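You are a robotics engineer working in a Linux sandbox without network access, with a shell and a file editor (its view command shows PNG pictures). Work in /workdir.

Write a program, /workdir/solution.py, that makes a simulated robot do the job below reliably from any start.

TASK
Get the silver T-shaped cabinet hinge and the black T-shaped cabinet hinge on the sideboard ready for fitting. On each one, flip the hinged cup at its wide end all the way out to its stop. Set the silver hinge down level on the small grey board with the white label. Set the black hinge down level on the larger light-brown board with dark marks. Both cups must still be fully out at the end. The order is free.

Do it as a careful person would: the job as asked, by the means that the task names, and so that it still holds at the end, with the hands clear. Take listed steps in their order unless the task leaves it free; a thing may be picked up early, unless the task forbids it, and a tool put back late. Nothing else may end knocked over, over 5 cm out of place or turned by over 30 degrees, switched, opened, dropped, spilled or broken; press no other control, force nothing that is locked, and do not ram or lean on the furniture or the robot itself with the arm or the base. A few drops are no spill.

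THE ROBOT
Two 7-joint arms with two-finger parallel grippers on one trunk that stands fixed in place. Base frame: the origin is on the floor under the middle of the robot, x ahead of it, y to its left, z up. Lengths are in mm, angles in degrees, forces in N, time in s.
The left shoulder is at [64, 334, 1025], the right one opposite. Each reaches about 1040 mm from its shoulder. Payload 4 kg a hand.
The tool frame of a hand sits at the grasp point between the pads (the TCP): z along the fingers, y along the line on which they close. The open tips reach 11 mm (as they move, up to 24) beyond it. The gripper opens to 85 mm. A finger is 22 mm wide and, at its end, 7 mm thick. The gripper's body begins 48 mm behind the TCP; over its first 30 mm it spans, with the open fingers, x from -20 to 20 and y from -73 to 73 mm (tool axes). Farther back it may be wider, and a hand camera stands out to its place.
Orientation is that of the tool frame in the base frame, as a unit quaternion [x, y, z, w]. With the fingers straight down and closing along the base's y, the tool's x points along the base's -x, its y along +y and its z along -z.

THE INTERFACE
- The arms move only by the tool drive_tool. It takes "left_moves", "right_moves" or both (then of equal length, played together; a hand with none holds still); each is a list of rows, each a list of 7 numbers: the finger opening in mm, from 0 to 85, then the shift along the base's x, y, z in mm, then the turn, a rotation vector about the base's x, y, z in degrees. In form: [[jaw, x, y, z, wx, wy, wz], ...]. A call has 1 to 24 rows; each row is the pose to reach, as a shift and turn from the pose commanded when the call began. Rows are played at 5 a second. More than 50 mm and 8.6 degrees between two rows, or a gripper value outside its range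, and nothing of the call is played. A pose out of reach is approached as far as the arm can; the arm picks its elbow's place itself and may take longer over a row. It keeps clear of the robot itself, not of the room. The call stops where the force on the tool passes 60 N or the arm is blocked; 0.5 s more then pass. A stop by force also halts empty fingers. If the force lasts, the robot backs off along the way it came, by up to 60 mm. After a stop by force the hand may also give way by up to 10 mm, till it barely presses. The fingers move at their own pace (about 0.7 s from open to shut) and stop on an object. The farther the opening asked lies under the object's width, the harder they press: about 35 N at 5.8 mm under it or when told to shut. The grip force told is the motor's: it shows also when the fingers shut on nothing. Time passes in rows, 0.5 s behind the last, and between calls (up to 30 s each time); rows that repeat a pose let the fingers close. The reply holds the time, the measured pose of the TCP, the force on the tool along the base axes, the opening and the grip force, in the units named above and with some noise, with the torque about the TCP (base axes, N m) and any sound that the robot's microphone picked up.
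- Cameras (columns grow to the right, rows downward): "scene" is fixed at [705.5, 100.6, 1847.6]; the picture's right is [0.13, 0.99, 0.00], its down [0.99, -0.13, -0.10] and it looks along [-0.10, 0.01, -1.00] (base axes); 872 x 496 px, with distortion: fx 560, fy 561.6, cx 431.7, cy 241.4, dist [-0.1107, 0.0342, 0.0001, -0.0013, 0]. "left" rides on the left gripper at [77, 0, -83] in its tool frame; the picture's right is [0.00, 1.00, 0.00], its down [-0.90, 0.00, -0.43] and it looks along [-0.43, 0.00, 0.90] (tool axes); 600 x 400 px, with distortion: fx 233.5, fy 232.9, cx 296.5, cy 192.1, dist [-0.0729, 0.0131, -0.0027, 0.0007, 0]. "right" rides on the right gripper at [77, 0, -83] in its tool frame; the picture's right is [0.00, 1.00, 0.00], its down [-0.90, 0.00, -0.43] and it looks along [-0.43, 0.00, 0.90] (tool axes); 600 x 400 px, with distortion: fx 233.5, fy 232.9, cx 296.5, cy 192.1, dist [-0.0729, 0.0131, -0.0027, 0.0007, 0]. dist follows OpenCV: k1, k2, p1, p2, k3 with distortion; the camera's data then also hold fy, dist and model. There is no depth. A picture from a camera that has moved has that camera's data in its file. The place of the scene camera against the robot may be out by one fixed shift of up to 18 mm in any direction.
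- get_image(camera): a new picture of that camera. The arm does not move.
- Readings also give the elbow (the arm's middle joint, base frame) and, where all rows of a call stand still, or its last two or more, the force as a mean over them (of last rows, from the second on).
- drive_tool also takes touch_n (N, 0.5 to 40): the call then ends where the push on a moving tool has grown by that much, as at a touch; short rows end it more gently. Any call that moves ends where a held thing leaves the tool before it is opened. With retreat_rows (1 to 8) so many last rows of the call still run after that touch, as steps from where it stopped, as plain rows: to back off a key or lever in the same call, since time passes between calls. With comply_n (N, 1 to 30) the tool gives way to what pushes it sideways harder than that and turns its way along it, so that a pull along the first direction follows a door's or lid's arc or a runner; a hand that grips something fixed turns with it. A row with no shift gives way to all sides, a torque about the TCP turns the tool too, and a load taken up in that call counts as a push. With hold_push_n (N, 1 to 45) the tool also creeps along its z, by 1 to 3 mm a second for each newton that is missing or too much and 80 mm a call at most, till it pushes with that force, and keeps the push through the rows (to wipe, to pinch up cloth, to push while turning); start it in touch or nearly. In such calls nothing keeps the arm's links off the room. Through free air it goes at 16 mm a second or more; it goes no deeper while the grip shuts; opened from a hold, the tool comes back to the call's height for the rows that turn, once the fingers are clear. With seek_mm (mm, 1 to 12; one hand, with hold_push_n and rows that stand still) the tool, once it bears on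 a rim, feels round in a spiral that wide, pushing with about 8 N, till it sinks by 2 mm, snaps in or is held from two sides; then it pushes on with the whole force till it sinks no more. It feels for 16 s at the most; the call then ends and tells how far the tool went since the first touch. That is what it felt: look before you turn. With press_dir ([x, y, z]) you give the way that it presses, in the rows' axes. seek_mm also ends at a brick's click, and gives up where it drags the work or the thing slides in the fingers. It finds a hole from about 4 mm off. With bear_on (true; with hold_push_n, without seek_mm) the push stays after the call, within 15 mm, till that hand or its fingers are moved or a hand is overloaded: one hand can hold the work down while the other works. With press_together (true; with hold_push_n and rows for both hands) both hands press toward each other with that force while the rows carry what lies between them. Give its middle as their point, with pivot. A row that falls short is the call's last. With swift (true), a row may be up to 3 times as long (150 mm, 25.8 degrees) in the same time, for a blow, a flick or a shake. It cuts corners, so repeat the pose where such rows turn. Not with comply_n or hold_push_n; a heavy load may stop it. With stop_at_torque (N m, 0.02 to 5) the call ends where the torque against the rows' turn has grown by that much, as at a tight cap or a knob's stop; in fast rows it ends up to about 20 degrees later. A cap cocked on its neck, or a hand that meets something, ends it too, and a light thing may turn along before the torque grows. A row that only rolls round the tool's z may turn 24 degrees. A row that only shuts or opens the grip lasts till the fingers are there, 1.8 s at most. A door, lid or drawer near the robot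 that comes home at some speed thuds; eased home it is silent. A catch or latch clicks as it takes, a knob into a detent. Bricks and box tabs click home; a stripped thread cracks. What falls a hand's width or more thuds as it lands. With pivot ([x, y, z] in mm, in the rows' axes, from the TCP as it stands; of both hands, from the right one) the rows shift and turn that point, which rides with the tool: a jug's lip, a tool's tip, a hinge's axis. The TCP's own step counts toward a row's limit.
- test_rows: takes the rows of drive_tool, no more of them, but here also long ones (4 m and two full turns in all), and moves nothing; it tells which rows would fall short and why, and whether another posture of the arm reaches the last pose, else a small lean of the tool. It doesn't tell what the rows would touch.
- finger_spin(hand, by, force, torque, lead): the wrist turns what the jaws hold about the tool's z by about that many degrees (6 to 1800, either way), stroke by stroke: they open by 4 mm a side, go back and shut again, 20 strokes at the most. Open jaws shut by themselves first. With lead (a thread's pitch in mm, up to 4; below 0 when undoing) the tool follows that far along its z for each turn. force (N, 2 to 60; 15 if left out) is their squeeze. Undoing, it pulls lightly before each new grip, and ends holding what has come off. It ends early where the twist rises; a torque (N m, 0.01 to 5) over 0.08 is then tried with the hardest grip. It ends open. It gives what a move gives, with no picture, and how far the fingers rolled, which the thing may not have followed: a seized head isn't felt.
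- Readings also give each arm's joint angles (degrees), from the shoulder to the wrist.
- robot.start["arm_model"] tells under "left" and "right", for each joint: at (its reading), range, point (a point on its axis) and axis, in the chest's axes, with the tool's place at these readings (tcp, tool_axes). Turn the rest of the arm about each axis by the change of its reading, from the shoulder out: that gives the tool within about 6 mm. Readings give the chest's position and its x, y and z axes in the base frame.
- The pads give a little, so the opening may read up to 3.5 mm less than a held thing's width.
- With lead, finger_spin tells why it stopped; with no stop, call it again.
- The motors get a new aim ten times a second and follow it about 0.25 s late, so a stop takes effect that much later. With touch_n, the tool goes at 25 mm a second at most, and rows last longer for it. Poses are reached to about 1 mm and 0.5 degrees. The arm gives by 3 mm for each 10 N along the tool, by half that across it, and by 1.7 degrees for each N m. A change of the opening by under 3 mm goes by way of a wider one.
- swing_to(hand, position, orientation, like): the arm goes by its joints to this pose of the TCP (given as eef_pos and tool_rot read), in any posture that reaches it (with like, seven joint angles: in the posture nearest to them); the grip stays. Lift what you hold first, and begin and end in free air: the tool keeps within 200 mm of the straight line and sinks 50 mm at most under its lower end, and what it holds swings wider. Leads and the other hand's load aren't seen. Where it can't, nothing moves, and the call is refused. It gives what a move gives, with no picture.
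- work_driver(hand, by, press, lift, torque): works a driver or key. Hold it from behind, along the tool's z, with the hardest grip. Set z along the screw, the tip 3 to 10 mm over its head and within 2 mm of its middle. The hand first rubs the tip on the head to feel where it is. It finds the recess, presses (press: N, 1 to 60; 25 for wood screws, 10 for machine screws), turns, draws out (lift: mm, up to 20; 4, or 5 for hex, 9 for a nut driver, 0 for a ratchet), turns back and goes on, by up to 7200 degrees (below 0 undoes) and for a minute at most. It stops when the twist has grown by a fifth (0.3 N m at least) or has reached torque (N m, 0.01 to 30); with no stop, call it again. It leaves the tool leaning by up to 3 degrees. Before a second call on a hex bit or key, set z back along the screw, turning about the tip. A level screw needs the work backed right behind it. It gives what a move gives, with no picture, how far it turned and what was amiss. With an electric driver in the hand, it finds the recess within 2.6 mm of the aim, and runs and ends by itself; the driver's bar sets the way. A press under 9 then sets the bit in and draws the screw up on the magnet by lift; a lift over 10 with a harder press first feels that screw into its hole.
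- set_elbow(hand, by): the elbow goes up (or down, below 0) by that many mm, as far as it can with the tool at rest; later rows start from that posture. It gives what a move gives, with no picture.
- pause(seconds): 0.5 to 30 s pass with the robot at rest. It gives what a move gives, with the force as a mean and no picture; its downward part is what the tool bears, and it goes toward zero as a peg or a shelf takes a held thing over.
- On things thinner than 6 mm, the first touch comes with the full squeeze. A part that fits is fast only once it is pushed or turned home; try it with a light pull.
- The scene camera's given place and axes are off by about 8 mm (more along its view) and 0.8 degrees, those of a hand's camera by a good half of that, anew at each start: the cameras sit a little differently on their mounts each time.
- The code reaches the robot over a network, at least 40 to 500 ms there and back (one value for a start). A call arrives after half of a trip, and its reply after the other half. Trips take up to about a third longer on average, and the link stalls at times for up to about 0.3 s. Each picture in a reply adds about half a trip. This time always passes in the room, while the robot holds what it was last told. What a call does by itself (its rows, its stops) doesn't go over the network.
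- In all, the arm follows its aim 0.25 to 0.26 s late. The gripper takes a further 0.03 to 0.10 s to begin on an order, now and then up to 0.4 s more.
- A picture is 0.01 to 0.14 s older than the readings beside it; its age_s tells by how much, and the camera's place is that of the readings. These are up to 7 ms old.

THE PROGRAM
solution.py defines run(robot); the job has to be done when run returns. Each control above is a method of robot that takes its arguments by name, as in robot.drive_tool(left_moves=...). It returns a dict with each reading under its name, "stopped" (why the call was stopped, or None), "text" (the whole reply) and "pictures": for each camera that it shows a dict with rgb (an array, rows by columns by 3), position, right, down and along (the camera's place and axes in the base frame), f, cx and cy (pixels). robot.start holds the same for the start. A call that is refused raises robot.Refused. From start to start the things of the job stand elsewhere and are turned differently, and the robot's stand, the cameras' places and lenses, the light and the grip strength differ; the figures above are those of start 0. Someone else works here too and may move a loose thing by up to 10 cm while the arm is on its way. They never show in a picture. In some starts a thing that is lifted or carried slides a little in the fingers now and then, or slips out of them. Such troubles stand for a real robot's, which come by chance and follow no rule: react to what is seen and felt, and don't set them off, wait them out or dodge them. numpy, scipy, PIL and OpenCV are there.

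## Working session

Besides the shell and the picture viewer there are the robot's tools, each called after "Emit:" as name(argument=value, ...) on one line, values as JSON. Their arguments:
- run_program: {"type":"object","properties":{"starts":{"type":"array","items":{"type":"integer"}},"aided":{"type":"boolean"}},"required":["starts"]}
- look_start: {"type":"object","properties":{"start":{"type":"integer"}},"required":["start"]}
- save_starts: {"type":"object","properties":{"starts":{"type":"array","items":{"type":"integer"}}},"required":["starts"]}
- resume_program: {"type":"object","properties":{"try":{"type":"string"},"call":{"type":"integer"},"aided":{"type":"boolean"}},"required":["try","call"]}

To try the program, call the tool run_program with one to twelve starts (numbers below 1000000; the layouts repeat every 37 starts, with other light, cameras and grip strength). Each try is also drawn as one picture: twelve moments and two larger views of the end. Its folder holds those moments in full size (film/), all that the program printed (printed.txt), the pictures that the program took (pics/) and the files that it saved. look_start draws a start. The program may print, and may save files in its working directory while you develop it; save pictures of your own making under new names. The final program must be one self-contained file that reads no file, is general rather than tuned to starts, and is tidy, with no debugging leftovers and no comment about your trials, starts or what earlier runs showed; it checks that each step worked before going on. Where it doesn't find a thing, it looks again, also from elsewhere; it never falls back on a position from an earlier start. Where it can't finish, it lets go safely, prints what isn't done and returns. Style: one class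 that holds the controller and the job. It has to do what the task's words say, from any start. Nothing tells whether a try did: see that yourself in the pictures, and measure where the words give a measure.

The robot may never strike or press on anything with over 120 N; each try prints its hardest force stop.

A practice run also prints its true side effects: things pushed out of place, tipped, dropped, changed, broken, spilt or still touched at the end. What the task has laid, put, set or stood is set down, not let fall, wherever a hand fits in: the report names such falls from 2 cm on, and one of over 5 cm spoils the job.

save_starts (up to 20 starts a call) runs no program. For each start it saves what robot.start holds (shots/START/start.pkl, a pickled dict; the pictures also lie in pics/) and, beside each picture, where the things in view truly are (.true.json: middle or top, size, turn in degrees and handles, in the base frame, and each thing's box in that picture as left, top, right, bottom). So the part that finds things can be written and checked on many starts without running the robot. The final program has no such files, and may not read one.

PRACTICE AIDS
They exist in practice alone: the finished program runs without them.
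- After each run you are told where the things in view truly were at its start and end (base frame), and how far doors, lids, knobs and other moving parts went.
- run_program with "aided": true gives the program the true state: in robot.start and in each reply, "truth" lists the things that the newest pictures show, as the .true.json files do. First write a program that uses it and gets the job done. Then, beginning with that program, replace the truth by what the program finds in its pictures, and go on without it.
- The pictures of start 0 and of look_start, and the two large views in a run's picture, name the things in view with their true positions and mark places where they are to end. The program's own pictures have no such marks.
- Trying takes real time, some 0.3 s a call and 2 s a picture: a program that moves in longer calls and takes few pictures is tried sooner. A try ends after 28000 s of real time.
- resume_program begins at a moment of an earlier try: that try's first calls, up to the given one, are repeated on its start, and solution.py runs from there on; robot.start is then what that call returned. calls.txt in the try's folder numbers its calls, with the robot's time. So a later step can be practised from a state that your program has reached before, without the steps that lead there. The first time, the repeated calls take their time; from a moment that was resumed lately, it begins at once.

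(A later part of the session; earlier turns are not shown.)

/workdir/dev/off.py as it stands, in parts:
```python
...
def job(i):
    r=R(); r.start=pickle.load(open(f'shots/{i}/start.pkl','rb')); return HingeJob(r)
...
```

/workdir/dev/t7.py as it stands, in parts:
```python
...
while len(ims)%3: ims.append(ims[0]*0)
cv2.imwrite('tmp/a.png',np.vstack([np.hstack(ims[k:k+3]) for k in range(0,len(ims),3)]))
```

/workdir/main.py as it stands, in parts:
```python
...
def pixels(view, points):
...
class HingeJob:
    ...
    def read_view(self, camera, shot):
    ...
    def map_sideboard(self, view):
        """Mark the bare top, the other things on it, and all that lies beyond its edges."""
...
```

Emit:
run_program(starts=[0], aided=true)

```text
start 0: the program ran to its end; ended at 772 s after 339 calls; force stops 0; side effects: none; picture: runs/008_start0/film.png
truly, at the start (base frame, mm): cup hinge cup middle [508.0, 210.0, 927.0], turned to -0.0 degrees (shut 0.0, open 100.0); cup hinge middle [558.0, 193.0, 927.0], turned -19.0 degrees; board coupon middle [663.0, 57.0, 929.0], turned -49.0 degrees; cup hinge cup middle [650.0, -53.0, 927.0], turned to -0.0 degrees (shut 0.0, open 100.0); cup hinge middle [681.0, -96.0, 927.0], turned -55.0 degrees; rough beech front middle [785.0, 295.0, 930.0], turned -37.0 degrees
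truly, at the end (base frame, mm): cup hinge cup middle [643.0, 81.0, 962.0], turned to 100.0 degrees (shut 0.0, open 100.0); cup hinge middle [675.0, 44.0, 945.0], turned -49.0 degrees; board coupon middle [663.0, 57.0, 929.0], turned -49.0 degrees; cup hinge cup middle [814.0, 274.0, 964.0], turned to 100.0 degrees (shut 0.0, open 100.0); cup hinge middle [775.0, 304.0, 947.0], turned 143.0 degrees; rough beech front middle [785.0, 295.0, 930.0], turned -37.0 degrees
truly, parts that move: cup hinge cup turns from 0 (shut) to 100 (open) degrees: -0 at the start, -0 to -0 on the way, -0 at the end; cup hinge cup turns from 0 (shut) to 100 (open) degrees: -0 at the start, -0 to -0 on the way, -0 at the end; left case latch turns from 0 (shut) to 100 (open) degrees: 100 at the start, 100 to 100 on the way, 100 at the end; cup hinge cup turns from 0 (shut) to 100 (open) degrees: 0 at the start, 0 to 0 on the way, 0 at the end; cup hinge cup turns from 0 (shut) to 100 (open) degrees: 37 at the start, 37 to 37.1 on the way, 37.1 at the end; cup hinge cup turns from 0 (shut) to 100 (open) degrees: 37.1 at the start, 37.1 to 37.1 on the way, 37.1 at the end; cup hinge cup turns from 0 (shut) to 100 (open) degrees: 37.1 at the start, 37.1 to 37.1 on the way, 37.1 at the end; cup hinge cup turns from 0 (shut) to 100 (open) degrees: 75.2 at the start, 75.2 to 75.2 on the way, 75.2 at the end
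1.0, -0.1, 1.2] 17.0 stopped in row 12 (left hand): the force on the tool changed by as much as was asked; the commanded pose now lies on the row's line, as far along as the tool got
[ 682.7 #309]   shot56 black hinge: [786.5 295.9 940.5 143.1   0.    0.  102.2] s=0.87 e=0.97 v=1.00 true [785.4 296.2 940.  143.    0.    0.  100. ] err [-1.  -0.5  0.5] 0.1 cup 2
[ 682.7 #309]   shot56 brown board: [785.9 294.9 920.5 143.5   0.    0.    0. ] s=0.77 e=1.00 v=0.77 true [785. 295. 920. -37.   0.   0.   0.] err [0.8 0.5 0.5] 0.5 cup 0
[ 698.6 #315]   shot57 silver hinge: None s=0.33 e=0.46 v=1.00 true [666.5  53.8 938.  -49.    0.    0.  100. ]
[ 704.1 #319]   shot58 silver hinge: [1056.3 -748.9  920.5  693.9    0.     0.     1.2] s=0.35 e=0.61 v=1.00 true [666.5  53.8 938.  -49.    0.    0.  100. ] err [ 861.6 -232.4  -17.5] 22.9 cup -99  ????
[ 704.1 #319]   shot58 grey board: None s=0.00 e=0.00 v=0.00 true [663.  57. 920. -49.   0.   0.   0.]
[ 718.2 #324]   shot59 black hinge: [786.1 296.4 940.5 143.4   0.    0.  100.6] s=0.83 e=0.96 v=1.00 true [785.4 296.2 940.  143.    0.    0.  100. ] err [-0.4 -0.6  0.5] 0.4 cup 1
[ 718.2 #324]   shot59 brown board: [785.7 295.3 920.5 143.4   0.    0.    0. ] s=1.09 e=1.00 v=1.00 true [785. 295. 920. -37.   0.   0.   0.] err [0.4 0.6 0.5] 0.4 cup 0
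[ 724.8 #328]   shot60 grey board: [663.6  57.  920.5 130.7   0.    0.    0. ] s=1.11 e=0.96 v=1.00 true [663.  57. 920. -49.   0.   0.   0.] err [0.4 0.4 0.5] -0.3 cup 0
[ 744.7 #333]   shot61 silver hinge: [1056.8 -802.6  920.5  696.7    0.     0.     3.2] s=0.41 e=0.56 v=1.00 true [666.5  53.8 938.  -49.    0.    0.  100. ] err [ 902.4 -267.2  -17.5] 25.7 cup -97  ????
[ 744.7 #333]   shot61 grey board: None s=0.00 e=0.00 v=0.00 true [663.  57. 920. -49.   0.   0.   0.]
[ 764.9 #338]   shot62 black hinge: [786.1 296.9 940.5 143.1   0.    0.  101.4] s=0.85 e=0.96 v=1.00 true [785.4 296.2 940.  143.    0.    0.  100. ] err [-0.1 -1.   0.5] 0.1 cup 1
[ 764.9 #338]   shot62 brown board: [785.6 295.7 920.5 143.4   0.    0.    0. ] s=1.08 e=1.00 v=1.00 true [785. 295. 920. -37.   0.   0.   0.] err [0.1 0.9 0.5] 0.4 cup 0
Not done: the silver hinge.
[ 772.2 #339] END real 1026 cpu 191 {'grey board': array([663.6,  57. , 920.5, 130.7,   0. ,   0. ,   0. ]), 'brown board': array([785.6, 295.7, 920.5, 143.4,   0. ,   0. ,   0. ]), 'silver hinge': array([1056.8, -802.6,  920.5,  696.7,    0. ,    0. ,    3.2]), 'black hinge': array([786.1, 296.9, 940.5, 143.1,   0. ,   0. , 101.4])}
```

```bash
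cd /workdir && cut -c1-230 runs/008_start0/printed.txt | head -120
```

```text
[  16.6 #3]   shot1 grey board: [662.6  45.8 920.  130.5   0.    0.    0. ] s=1.15 e=1.00 v=1.00 true [663.  57. 920. -49.   0.   0.   0.] err [ 8.2 -7.6  0. ] -0.5 cup 0
[  16.6 #3]   shot1 brown board: [787.9 285.4 920.  143.5   0.    0.    0. ] s=1.09 e=0.98 v=1.00 true [785. 295. 920. -37.   0.   0.   0.] err [ 8.1 -5.9  0. ] 0.5 cup 0
[  16.6 #3]   shot1 silver hinge: [543.9 187.8 920.  341.1   0.    0.    0. ] s=1.07 e=1.00 v=1.00 true [545.7 197.2 920.  -19.    0.    0.   -0. ] err [ 1.3 -9.5  0. ] 0.1 cup 0
[  16.6 #3]   shot1 black hinge: [672.9 -97.6 920.  304.9   0.    0.    0. ] s=0.95 e=0.99 v=1.00 true [673.5 -85.4 920.  -55.    0.    0.   -0. ] err [ 9.6 -7.5  0. ] -0.1 cup 0
[  36.1 #7]   shot2 grey board: [663.6  56.8 920.  130.8   0.    0.    0. ] s=1.19 e=1.00 v=1.00 true [663.  57. 920. -49.   0.   0.   0.] err [0.6 0.3 0. ] -0.2 cup 0
[  41.4 #11]   shot3 brown board: [785.9 294.8 920.9 143.4   0.    0.    0. ] s=1.05 e=1.00 v=1.00 true [785. 295. 920. -37.   0.   0.   0.] err [0.8 0.4 0.9] 0.4 cup 0
[  47.2 #15]   shot4 silver hinge: [545.9 197.4 920.5 341.5   0.    0.    0. ] s=1.01 e=1.00 v=1.00 true [545.7 197.2 920.  -19.    0.    0.   -0. ] err [0.1 0.2 0.5] 0.5 cup 0
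[  61.4 #20]   shot5 black hinge: [672.  -84.9 920.5 304.5   0.    0.    0. ] s=0.96 e=0.94 v=1.00 true [673.5 -85.4 920.  -55.    0.    0.   -0. ] err [-1.2 -1.   0.5] -0.5 cup 0
[  61.4 #20] top 920.5 shift [-0.  10.3  0. ] {'left': array([-5.6,  2.8,  1.2,  0. ,  0.2, -0.2]), 'right': array([-1. ,  0.5, -1.2, -0.3,  0.1, -0.3])}
[  61.4 #20] FLIP silver hinge left -20 1 [17.1 18.3 -0.  76.1  0.  85.6  1.4]
[  77.5 #26]   shot6 silver hinge: [544.3 197.4 920.5 340.6   0.    0.    0. ] s=1.03 e=0.83 v=1.00 true [545.7 197.2 920.  -19.    0.    0.   -0. ] err [-1.4 -0.3  0.5] -0.4 cup 0
[  88.3 #30]     stroke end F [0.2 0.1 3.4] M -0.09 Mp -0.05 62.2 35.4
[  96.3 #34]     stroke end F [-0.1 -0.1  0.7] M -0.08 Mp -0.07 62.0 35.0
[ 103.9 #38]     stroke end F [0.9 0.2 0.9] M -0.08 Mp -0.06 62.0 33.9
[ 109.6 #43]   shot7 silver hinge: [543.2 197.9 920.5 339.8   0.    0.  107.9] s=0.77 e=0.77 v=1.00 true [544.9 196.7 920.  -21.    0.    0.  100. ] err [-2.   0.6  0.5] 0.8 cup 8
[ 109.6 #43] CARRY silver hinge left to [663.4  56.8 938.5 310.7] tilt -15 fac 1 gap 42 skew 0 turn -29 [15.9  7.3 -0.6 92.4 -1.  65.4  4. ]
[ 119.4 #49]   shot8 silver hinge: [541.9 198.  920.5 339.5   0.    0.  108.2] s=0.82 e=0.88 v=1.00 true [544.9 196.7 920.  -21.    0.    0.  100. ] err [-3.2  0.2  0.5] 0.5 cup 8
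[ 127.5 #52]     grasp True 17.1 34.6 off [-0.4  0.7  1.2] None
[ 132.8 #55]   shot9 grey board: [663.1  57.  920.5 130.6   0.    0.    0. ] s=0.60 e=1.00 v=0.51 true [663.  57. 920. -49.   0.   0.   0.] err [0.1 0.1 0.5] -0.4 cup 0
[ 138.5 #57]     set down: off [ 0.7 -0.4  1.2] [-0.2, 0.4, 0.8] 16.7 stopped in row 13 (left hand): the force on the tool changed by as much as was asked; the commanded pose now lies on the row's line, as far along as the tool go
[ 144.0 #62]   shot10 silver hinge: None s=0.40 e=0.54 v=1.00 true [666.5  53.8 938.  -49.    0.    0.  100. ]
[ 144.0 #62]   shot10 grey board: [663.7  56.3 920.5 130.7   0.    0.    0. ] s=0.90 e=1.00 v=0.89 true [663.  57. 920. -49.   0.   0.   0.] err [1.  0.1 0.5] -0.3 cup 0
[ 153.6 #67]   shot11 silver hinge: [641.9  35.3 938.5 310.9   0.    0.    0. ] s=0.43 e=0.60 v=1.00 true [666.5  53.8 938.  -49.    0.    0.  100. ] err [ -2.1 -30.7   0.5] -0.1 cup -100  ????
[ 153.6 #67] CARRY silver hinge left to [560.  190.3 920.5 223.9] tilt -15 fac 1 gap 42 skew 0 turn -87 [25.7 30.1 -1.2 56.6 -5.1 79.5 22.7]
[ 161.8 #72]   shot12 silver hinge: None s=0.44 e=0.43 v=1.00 true [666.5  53.8 938.  -49.    0.    0.  100. ]
[ 169.7 #77]   shot13 silver hinge: [674.  -85.6 920.5 664.9   0.    0.    0. ] s=0.54 e=0.90 v=1.00 true [666.5  53.8 938.  -49.    0.    0.  100. ] err [110.2 -85.8 -17.5] -6.1 cup -100  ????
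[ 169.7 #77] CARRY silver hinge right to [500.  -49.7 920.5 858.7] tilt -30 fac 1 gap 42 skew 0 turn 194 [ 41.9  42.    9.4  44.3  23.8  93.8 -88.3]
   !! #80 test_rows: right hand would fall short: row 10, 11, 12, 13 (row 10: joint 6 at its end (1 is at the shoulder); short by 10.0 mm and 97.0 degrees; another posture of the arm reaches the last pose)
[ 185.3 #80] CARRY silver hinge right to [500.   30.3 920.5 835.2] tilt -30 fac 1 gap 42 skew 0 turn 170 [ 41.9  42.    9.4  44.3  23.8  93.8 -88.3]
[ 191.3 #85]   shot14 silver hinge: [673.1 -84.8 920.5 665.    0.    0.    0. ] s=0.67 e=0.90 v=1.00 true [666.5  53.8 938.  -49.    0.    0.  100. ] err [109.  -86.  -17.5] -6.0 cup -100  ????
[ 200.1 #88]     grasp True 16.9 34.5 off [ 0.3  0.3 -0. ] None
[ 214.0 #92]     set down: off [0.2 0.3 0.2] [0.5, -0.6, -0.6] 16.9 stopped in row 13 (right hand): the force on the tool changed by as much as was asked; the commanded pose now lies on the row's line, as far along as the tool got
[ 219.7 #97]   shot15 silver hinge: [500.8  29.6 920.5 835.5   0.    0.    0. ] s=0.65 e=0.90 v=1.00 true [666.5  53.8 938.  -49.    0.    0.  100. ] err [ -90.4 -140.8  -17.5] 164.5 cup -100  ????
[ 219.7 #97] FLIP silver hinge right -20 1 [43.5 29.9  0.5 58.2 -0.2 91.9 72.4]
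[ 230.7 #103]   shot16 silver hinge: [500.5  29.7 920.5 835.6   0.    0.    0. ] s=0.54 e=0.91 v=1.00 true [666.5  53.8 938.  -49.    0.    0.  100. ] err [ -90.7 -141.1  -17.5] 164.6 cup -100  ????
[ 241.6 #107]     stroke end F [ 0.2 -0.4  0.9] M -0.07 Mp -0.07 61.8 34.6
[ 249.3 #111]     stroke end F [-1.   0.3  0.5] M -0.08 Mp -0.07 61.9 34.8
[ 257.5 #115]     stroke end F [1.  0.8 2.2] M -0.22 Mp -0.23 62.1 34.7
[ 263.2 #120]   shot17 silver hinge: [500.6  31.5 920.5 833.    0.    0.  103.8] s=0.51 e=0.92 v=1.00 true [666.5  53.8 938.  -49.    0.    0.  100. ] err [ -91.9 -139.8  -17.5] 162.0 cup 4  ????
[ 263.2 #120] CARRY silver hinge left to [663.7  56.3 938.5 850.7] tilt 15 fac -1 gap 42 skew 0 turn 18 [30.3 14.4 -3.  83.5 -8.  69.8 35.8]
[ 282.9 #127]   shot18 silver hinge: None s=0.60 e=0.53 v=1.00 true [666.5  53.8 938.  -49.    0.    0.  100. ]
[ 291.6 #132]   shot19 silver hinge: [501.   32.6 920.5 832.9   0.    0.   99.8] s=0.55 e=0.92 v=1.00 true [666.5  53.8 938.  -49.    0.    0.  100. ] err [ -92.5 -138.8  -17.5] 161.9 cup -0  ????
[ 291.6 #132] CARRY silver hinge left to [663.7  56.3 938.5 850.7] tilt 15 fac -1 gap 42 skew 0 turn 18 [30.1 14.4 -3.  83.6 -8.1 69.8 36.1]
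[ 301.1 #137]   shot20 silver hinge: None s=0.60 e=0.55 v=1.00 true [666.5  53.8 938.  -49.    0.    0.  100. ]
[ 307.9 #142]   shot21 silver hinge: None s=0.53 e=0.51 v=1.00 true [666.5  53.8 938.  -49.    0.    0.  100. ]
[ 316.1 #146]   shot22 silver hinge: [501.2  33.2 920.5 832.9   0.    0.  100.7] s=0.62 e=0.96 v=1.00 true [666.5  53.8 938.  -49.    0.    0.  100. ] err [ -92.8 -138.3  -17.5] 161.9 cup 1  ????
[ 316.1 #146] CARRY silver hinge left to [663.7  56.3 938.5 850.7] tilt 15 fac -1 gap 42 skew 0 turn 18 [30.  14.3 -3.  83.6 -8.1 69.8 36.2]
[ 326.9 #151]   shot23 silver hinge: None s=0.58 e=0.55 v=1.00 true [666.5  53.8 938.  -49.    0.    0.  100. ]
[ 335.7 #156]   shot24 silver hinge: [501.5  32.8 920.5 833.1   0.    0.  100.2] s=0.57 e=0.92 v=1.00 true [666.5  53.8 938.  -49.    0.    0.  100. ] err [ -92.3 -138.3  -17.5] 162.1 cup 0  ????
[ 335.7 #156] CARRY silver hinge left to [663.7  56.3 938.5 850.7] tilt 15 fac -1 gap 42 skew 0 turn 18 [30.1 14.4 -3.  83.5 -8.1 69.8 35.9]
[ 345.0 #161]   shot25 silver hinge: None s=0.60 e=0.55 v=1.00 true [666.5  53.8 938.  -49.    0.    0.  100. ]
[ 358.5 #166]   shot26 black hinge: None s=0.20 e=0.36 v=1.00 true [500.1  33.  920.  113.    0.    0.  100. ]
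[ 358.5 #166]   shot26 silver hinge: [500.2  33.7 920.5 833.    0.    0.   98.8] s=0.59 e=0.91 v=1.00 true [666.5  53.8 938.  -49.    0.    0.  100. ] err [ -93.9 -138.7  -17.5] 162.0 cup -1  ????
[ 358.5 #166] CARRY silver hinge left to [663.7  56.3 938.5 850.7] tilt 15 fac -1 gap 42 skew 0 turn 18 [30.  14.2 -3.  83.8 -8.1 69.7 36.1]
[ 373.6 #171]   shot27 silver hinge: [ 633.1   37.8  938.5 1031.3    0.     0.    97.7] s=0.61 e=0.56 v=1.00 true [666.5  53.8 938.  -49.    0.    0.  100. ] err [ -9.8 -35.7   0.5] 0.3 cup -2  ????
[ 373.6 #171] CARRY silver hinge left to [ 663.7   56.3  938.5 1030.7] tilt -15 fac 1 gap 42 skew 0 turn -1 [25.9 28.6 -1.3 59.  -5.  78.5 22.2]
[ 382.9 #177]   shot28 black hinge: None s=0.30 e=0.57 v=1.00 true [500.1  33.  920.  113.    0.    0.  100. ]
[ 382.9 #177]   shot28 silver hinge: [ 640.6   33.5  938.5 1031.5    0.     0.   105.5] s=0.52 e=0.64 v=1.00 true [666.5  53.8 938.  -49.    0.    0.  100. ] err [ -1.7 -32.8   0.5] 0.5 cup 6  ????
[ 391.8 #179]     grasp False 42.4 0.0 off [-0.2 -1.   9.4] stopped in row 11 (left hand): the force on the tool changed by as much as was asked; the commanded pose now lies on the row's line, as far along as the tool got
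[ 397.4 #184]   shot29 black hinge: None s=0.26 e=0.56 v=1.00 true [500.1  33.  920.  113.    0.    0.  100. ]
[ 397.4 #184]   shot29 silver hinge: [ 641.2   32.8  938.5 1032.4    0.     0.   108. ] s=0.51 e=0.60 v=1.00 true [666.5  53.8 938.  -49.    0.    0.  100. ] err [ -0.7 -32.9   0.5] 1.4 cup 8  ????
[ 406.8 #189]   shot30 black hinge: None s=0.18 e=0.43 v=0.84 true [500.1  33.  920.  113.    0.    0.  100. ]
[ 413.6 #193]   shot31 black hinge: [665.3  30.4 938.5 491.7   0.    0.   78.3] s=0.38 e=0.59 v=0.98 true [500.1  33.  920.  113.    0.    0.  100. ] err [ -67.  -151.    18.5] 18.7 cup -22  ????
[ 426.4 #197]   shot32 black hinge: None s=0.35 e=0.27 v=1.00 true [500.1  33.  920.  113.    0.    0.  100. ]
[ 426.4 #197]   shot32 silver hinge: [ 640.3   33.5  938.5 1031.     0.     0.     0. ] s=0.43 e=0.55 v=1.00 true [666.5  53.8 938.  -49.    0.    0.  100. ] err [ -1.8 -33.1   0.5] 0.0 cup -100  ????
[ 426.4 #197]   shot32 black hinge: None s=0.35 e=0.27 v=1.00 true [500.1  33.  920.  113.    0.    0.  100. ]
[ 426.4 #197]   shot32 grey board: [663.8  56.2 920.5 130.9   0.    0.    0. ] s=0.49 e=0.95 v=0.66 true [663.  57. 920. -49.   0.   0.   0.] err [1.2 0.1 0.5] -0.1 cup 0
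[ 437.1 #201]   shot33 black hinge: None s=0.26 e=0.69 v=1.00 true [500.1  33.  920.  113.    0.    0.  100. ]
[ 437.1 #201]   shot33 silver hinge: None s=0.41 e=0.53 v=1.00 true [666.5  53.8 938.  -49.    0.    0.  100. ]
[ 445.5 #205]   shot34 black hinge: None s=0.33 e=0.33 v=0.93 true [500.1  33.  920.  113.    0.    0.  100. ]
[ 453.4 #207]   shot35 black hinge: [499.1  32.5 920.5 113.    0.    0.   97.3] s=0.83 e=0.95 v=1.00 true [500.1  33.  920.  113.    0.    0.  100. ] err [-0.1  1.1  0.5] 0.0 cup -3
[ 466.9 #211]   shot36 black hinge: [499.3  32.5 920.5 113.3   0.    0.   99.2] s=0.94 e=0.96 v=1.00 true [500.1  33.  920.  113.    0.    0.  100. ] err [-0.2  0.9  0.5] 0.3 cup -1
[ 466.9 #211]   shot36 silver hinge: None s=0.47 e=0.40 v=0.97 true [666.5  53.8 938.  -49.    0.    0.  100. ]
[ 466.9 #211]   shot36 silver hinge: None s=0.47 e=0.40 v=0.97 true [666.5  53.8 938.  -49.    0.    0.  100. ]
[ 466.9 #211]   shot36 brown board: None s=0.01 e=0.05 v=0.31 true [785. 295. 920. -37.   0.   0.   0.]
[ 476.9 #215]   shot37 silver hinge: [ 640.1   32.6  938.5 1029.6    0.     0.     0. ] s=0.46 e=0.61 v=1.00 true [666.5  53.8 938.  -49.    0.    0.  100. ] err [ -1.3 -33.8   0.5] -1.4 cup -100  ????
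[ 476.9 #215] CARRY silver hinge left to [ 520.  -129.7  920.5  974.5] tilt -30 fac 1 gap 42 skew 0 turn -55 [ 19.1  20.5  -5.4  77.4 -13.4  55.7  31.6]
[ 495.4 #221]   shot38 silver hinge: None s=0.45 e=0.39 v=0.91 true [666.5  53.8 938.  -49.    0.    0.  100. ]
[ 505.0 #226]   shot39 silver hinge: None s=0.42 e=0.47 v=1.00 true [666.5  53.8 938.  -49.    0.    0.  100. ]
[ 511.5 #230]   shot40 silver hinge: None s=0.43 e=0.34 v=1.00 true [666.5  53.8 938.  -49.    0.    0.  100. ]
[ 519.3 #232]   shot41 silver hinge: None s=0.47 e=0.44 v=1.00 true [666.5  53.8 938.  -49.    0.    0.  100. ]
[ 530.9 #236]   shot42 silver hinge: None s=0.40 e=0.40 v=1.00 true [666.5  53.8 938.  -49.    0.    0.  100. ]
[ 538.5 #240]   shot43 silver hinge: None s=0.43 e=0.43 v=1.00 true [666.5  53.8 938.  -49.    0.    0.  100. ]
[ 553.1 #245]   shot44 silver hinge: None s=0.27 e=0.48 v=0.96 true [666.5  53.8 938.  -49.    0.    0.  100. ]
[ 559.4 #249]   shot45 silver hinge: None s=0.29 e=0.49 v=1.00 true [666.5  53.8 938.  -49.    0.    0.  100. ]
[ 571.0 #254]   shot46 silver hinge: None s=0.30 e=0.37 v=0.80 true [666.5  53.8 938.  -49.    0.    0.  100. ]
[ 578.0 #258]   shot47 silver hinge: None s=0.33 e=0.33 v=0.82 true [666.5  53.8 938.  -49.    0.    0.  100. ]
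[ 592.7 #263]   shot48 silver hinge: None s=0.33 e=0.43 v=0.93 true [666.5  53.8 938.  -49.    0.    0.  100. ]
[ 598.4 #267]   shot49 silver hinge: [1040.9 -727.4  920.5  152.     0.     0.     0.5] s=0.27 e=0.95 v=0.44 true [666.5  53.8 938.  -49.    0.    0.  100. ] err [ 835.2 -230.   -17.5] -159.0 cup -100  ????
[ 604.0 #271]   shot50 silver hinge: [1037.5 -640.   920.5  451.6    0.     0.     0. ] s=0.39 e=0.77 v=1.00 true [666.5  53.8 938.  -49.    0.    0.  100. ] err [ 767.1 -175.2  -17.5] 140.6 cup -100  ????
[ 622.5 #276]   shot51 brown board: [785.7 295.2 920.5 143.4   0.    0.    0. ] s=1.08 e=1.00 v=1.00 true [785. 295. 920. -37.   0.   0.   0.] err [0.4 0.6 0.5] 0.4 cup 0
[ 622.5 #276] FLIP black hinge left 0 -1 [ 27.   11.5  -4.3  88.8 -11.8  63.8  39.3]
[ 629.6 #281]   shot52 black hinge: [500.4  33.3 920.5 113.3   0.    0.   97.6] s=0.91 e=0.95 v=1.00 true [500.1  33.  920.  113.    0.    0.  100. ] err [ 0.1 -0.4  0.5] 0.3 cup -2
[ 640.5 #285]     stroke end F [ 1.  -0.3  1.5] M -0.12 Mp -0.14 62.2 34.6
[ 646.2 #290]   shot53 black hinge: [499.4  34.5 920.5 113.1   0.    0.   98.8] s=0.87 e=0.96 v=1.00 true [499.1  35.  920.  113.    0.    0.  100. ] err [-0.6 -0.1  0.5] 0.1 cup -1
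[ 646.2 #290] CARRY black hinge left to [785.7 295.2 940.5 143.4] tilt 30 fac -1 gap 42 skew 0 turn 30 [ 19.1   7.1  -7.2  98.4 -22.9  53.3  51.2]
[ 655.7 #296]   shot54 black hinge: [499.6  33.8 920.5 113.2   0.    0.  102.2] s=0.96 e=0.96 v=1.00 true [499.1  35.  920.  113.    0.    0.  100. ] err [-1.3 -0.   0.5] 0.2 cup 2
[ 664.8 #299]     grasp True 17.5 35.0 off [ 0.7 -0.7  0.7] None
[ 671.5 #302]   shot55 brown board: [784.8 295.2 920.5 143.6   0.    0.    0. ] s=0.58 e=0.99 v=0.53 true [785. 295. 920. -37.   0.   0.   0.] err [-0.3 -0.   0.5] 0.6 cup 0
[ 676.9 #304]     set down: off [0.5 0.3 0.8] [-1.0, -0.1, 1.2] 17.0 stopped in row 12 (left hand): the force on the tool changed by as much as was asked; the commanded pose now lies on the row's line, as far along as the tool got
[ 682.7 #309]   shot56 black hinge: [786.5 295.9 940.5 143.1   0.    0.  102.2] s=0.87 e=0.97 v=1.00 true [785.4 296.2 940.  143.    0.    0.  100. ] err [-1.  -0.5  0.5] 0.1 cup 2
[ 682.7 #309]   shot56 brown board: [785.9 294.9 920.5 143.5   0.    0.    0. ] s=0.77 e=1.00 v=0.77 true [785. 295. 920. -37.   0.   0.   0.] err [0.8 0.5 0.5] 0.5 cup 0
[ 698.6 #315]   shot57 silver hinge: None s=0.33 e=0.46 v=1.00 true [666.5  53.8 938.  -49.    0.    0.  100. ]
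[ 704.1 #319]   shot58 silver hinge: [1056.3 -748.9  920.5  693.9    0.     0.     1.2] s=0.35 e=0.61 v=1.00 true [666.5  53.8 938.  -49.    0.    0.  100. ] err [ 861.6 -232.4  -17.5] 22.9 cup -99  ????
[ 704.1 #319]   shot58 grey board: None s=0.00 e=0.00 v=0.00 true [663.  57. 920. -49.   0.   0.   0.]
[ 718.2 #324]   shot59 black hinge: [786.1 296.4 940.5 143.4   0.    0.  100.6] s=0.83 e=0.96 v=1.00 true [785.4 296.2 940.  143.    0.    0.  100. ] err [-0.4 -0.6  0.5] 0.4 cup 1
[ 718.2 #324]   shot59 brown board: [785.7 295.3 920.5 143.4   0.    0.    0. ] s=1.09 e=1.00 v=1.00 true [785. 295. 920. -37.   0.   0.   0.] err [0.4 0.6 0.5] 0.4 cup 0
[ 724.8 #328]   shot60 grey board: [663.6  57.  920.5 130.7   0.    0.    0. ] s=1.11 e=0.96 v=1.00 true [663.  57. 920. -49.   0.   0.   0.] err [0.4 0.4 0.5] -0.3 cup 0
[ 744.7 #333]   shot61 silver hinge: [1056.8 -802.6  920.5  696.7    0.     0.     3.2] s=0.41 e=0.56 v=1.00 true [666.5  53.8 938.  -49.    0.    0.  100. ] err [ 902.4 -267.2  -17.5] 25.7 cup -97  ????
[ 744.7 #333]   shot61 grey board: None s=0.00 e=0.00 v=0.00 true [663.  57. 920. -49.   0.   0.   0.]
[ 764.9 #338]   shot62 black hinge: [786.1 296.9 940.5 143.1   0.    0.  101.4] s=0.85 e=0.96 v=1.00 true [785.4 296.2 940.  143.    0.    0.  100. ] err [-0.1 -1.   0.5] 0.1 cup 1
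[ 764.9 #338]   shot62 brown board: [785.6 295.7 920.5 143.4   0.    0.    0. ] s=1.08 e=1.00 v=1.00 true [785. 295. 920. -37.   0.   0.   0.] err [0.1 0.9 0.5] 0.4 cup 0
Not done: the silver hinge.
[ 772.2 #339] END real 1026 cpu 191 {'grey board': array([663.6,  57. , 920.5, 130.7,   0. ,   0. ,   0. ]), 'brown board': array([785.6, 295.7, 920.5, 143.4,   0. ,   0. ,   0. ]), 'silver hinge': array([1056.8, -802.6,  920.5,  
```

View /workdir/runs/008_start0/film.png

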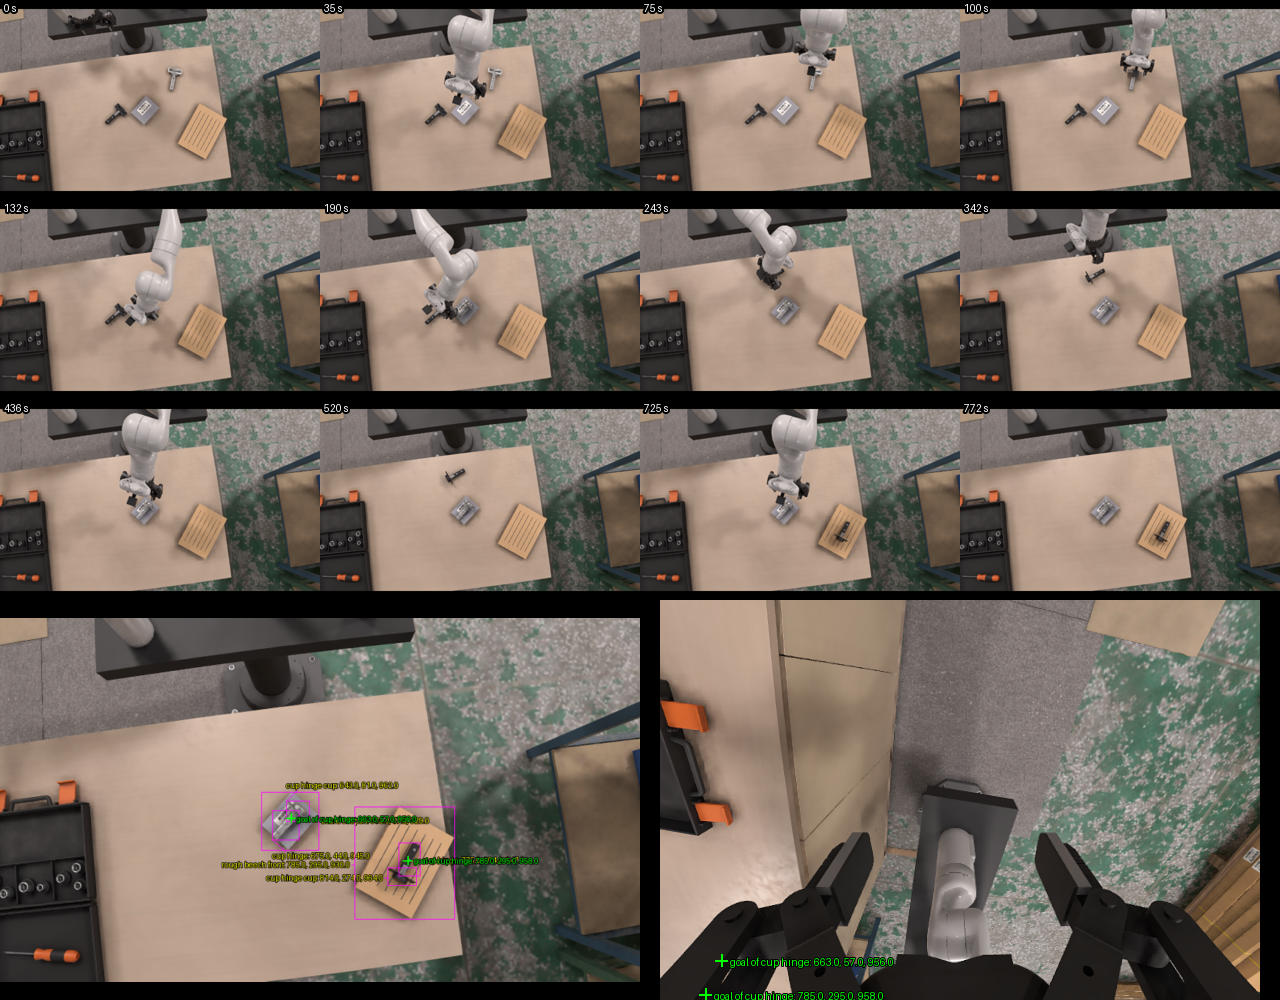

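```bash
cd /workdir && cat >> dev/off.py <<'EOF'
def load(f):
    o=pickle.load(open(f,'rb')); o['shot']['rgb']=cv2.imdecode(o['shot']['rgb'],1); return o
def grid(ims,c):
    while len(ims)%c: ims.append(ims[0]*0)
    return np.vstack([np.hstack(ims[k:k+c]) for k in range(0,len(ims),c)])
_J={}
def replay(f):
    """job and view as they were at this shot"""
    import os
    d=os.path.dirname(f); o=load(f)
    if d not in _J:
        j=job(0); s=load(d+'/shot01.pkl'); j.map_sideboard(j.read_view('scene',s['shot'])); _J[d]=j
    j=_J[d]; j.reading=o['reading']; j.top=o['top']; j.mounts=dict(o['mounts']); j.scene_shift=o['shift']; j.things=dict(o['things'])
    return j,j.read_view(o['camera'],o['shot']),o
def crop(o,v,p,half=100,S=3,img=None):
    img=o['shot']['rgb'][...,::-1] if img is None else img
    c=pixels(v,np.array([p]))[0].astype(int)
    im=cv2.copyMakeBorder(img,400,400,400,400,0)[c[1]+400-half:c[1]+400+half,c[0]+400-half:c[0]+400+half]
    return cv2.resize(im,None,fx=S,fy=S,interpolation=cv2.INTER_CUBIC)
EOF
cat > dev/t10.py <<'EOF'
from dev.off import *
ims=[]
for k in (10,11,27,38):
    j,v,o=replay(f'runs/008_start0/shot{k}.pkl'); p=o['truth']['silver hinge'][:3]+(0,0,10)
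    ims.append(crop(o,v,p,80))
    w=cv2.applyColorMap(np.clip((v.tint[...,1]+.45)*400,0,255).astype(np.uint8),cv2.COLORMAP_JET); ims.append(crop(o,v,p,80,img=w))
    w=cv2.applyColorMap(np.clip((v.tint[...,2]+.1)*1270,0,255).astype(np.uint8),cv2.COLORMAP_JET); ims.append(crop(o,v,p,80,img=w))
cv2.imwrite('tmp/a.png',grid(ims,3))
EOF
python3 -m dev.t10
```

```text
(no output)
```

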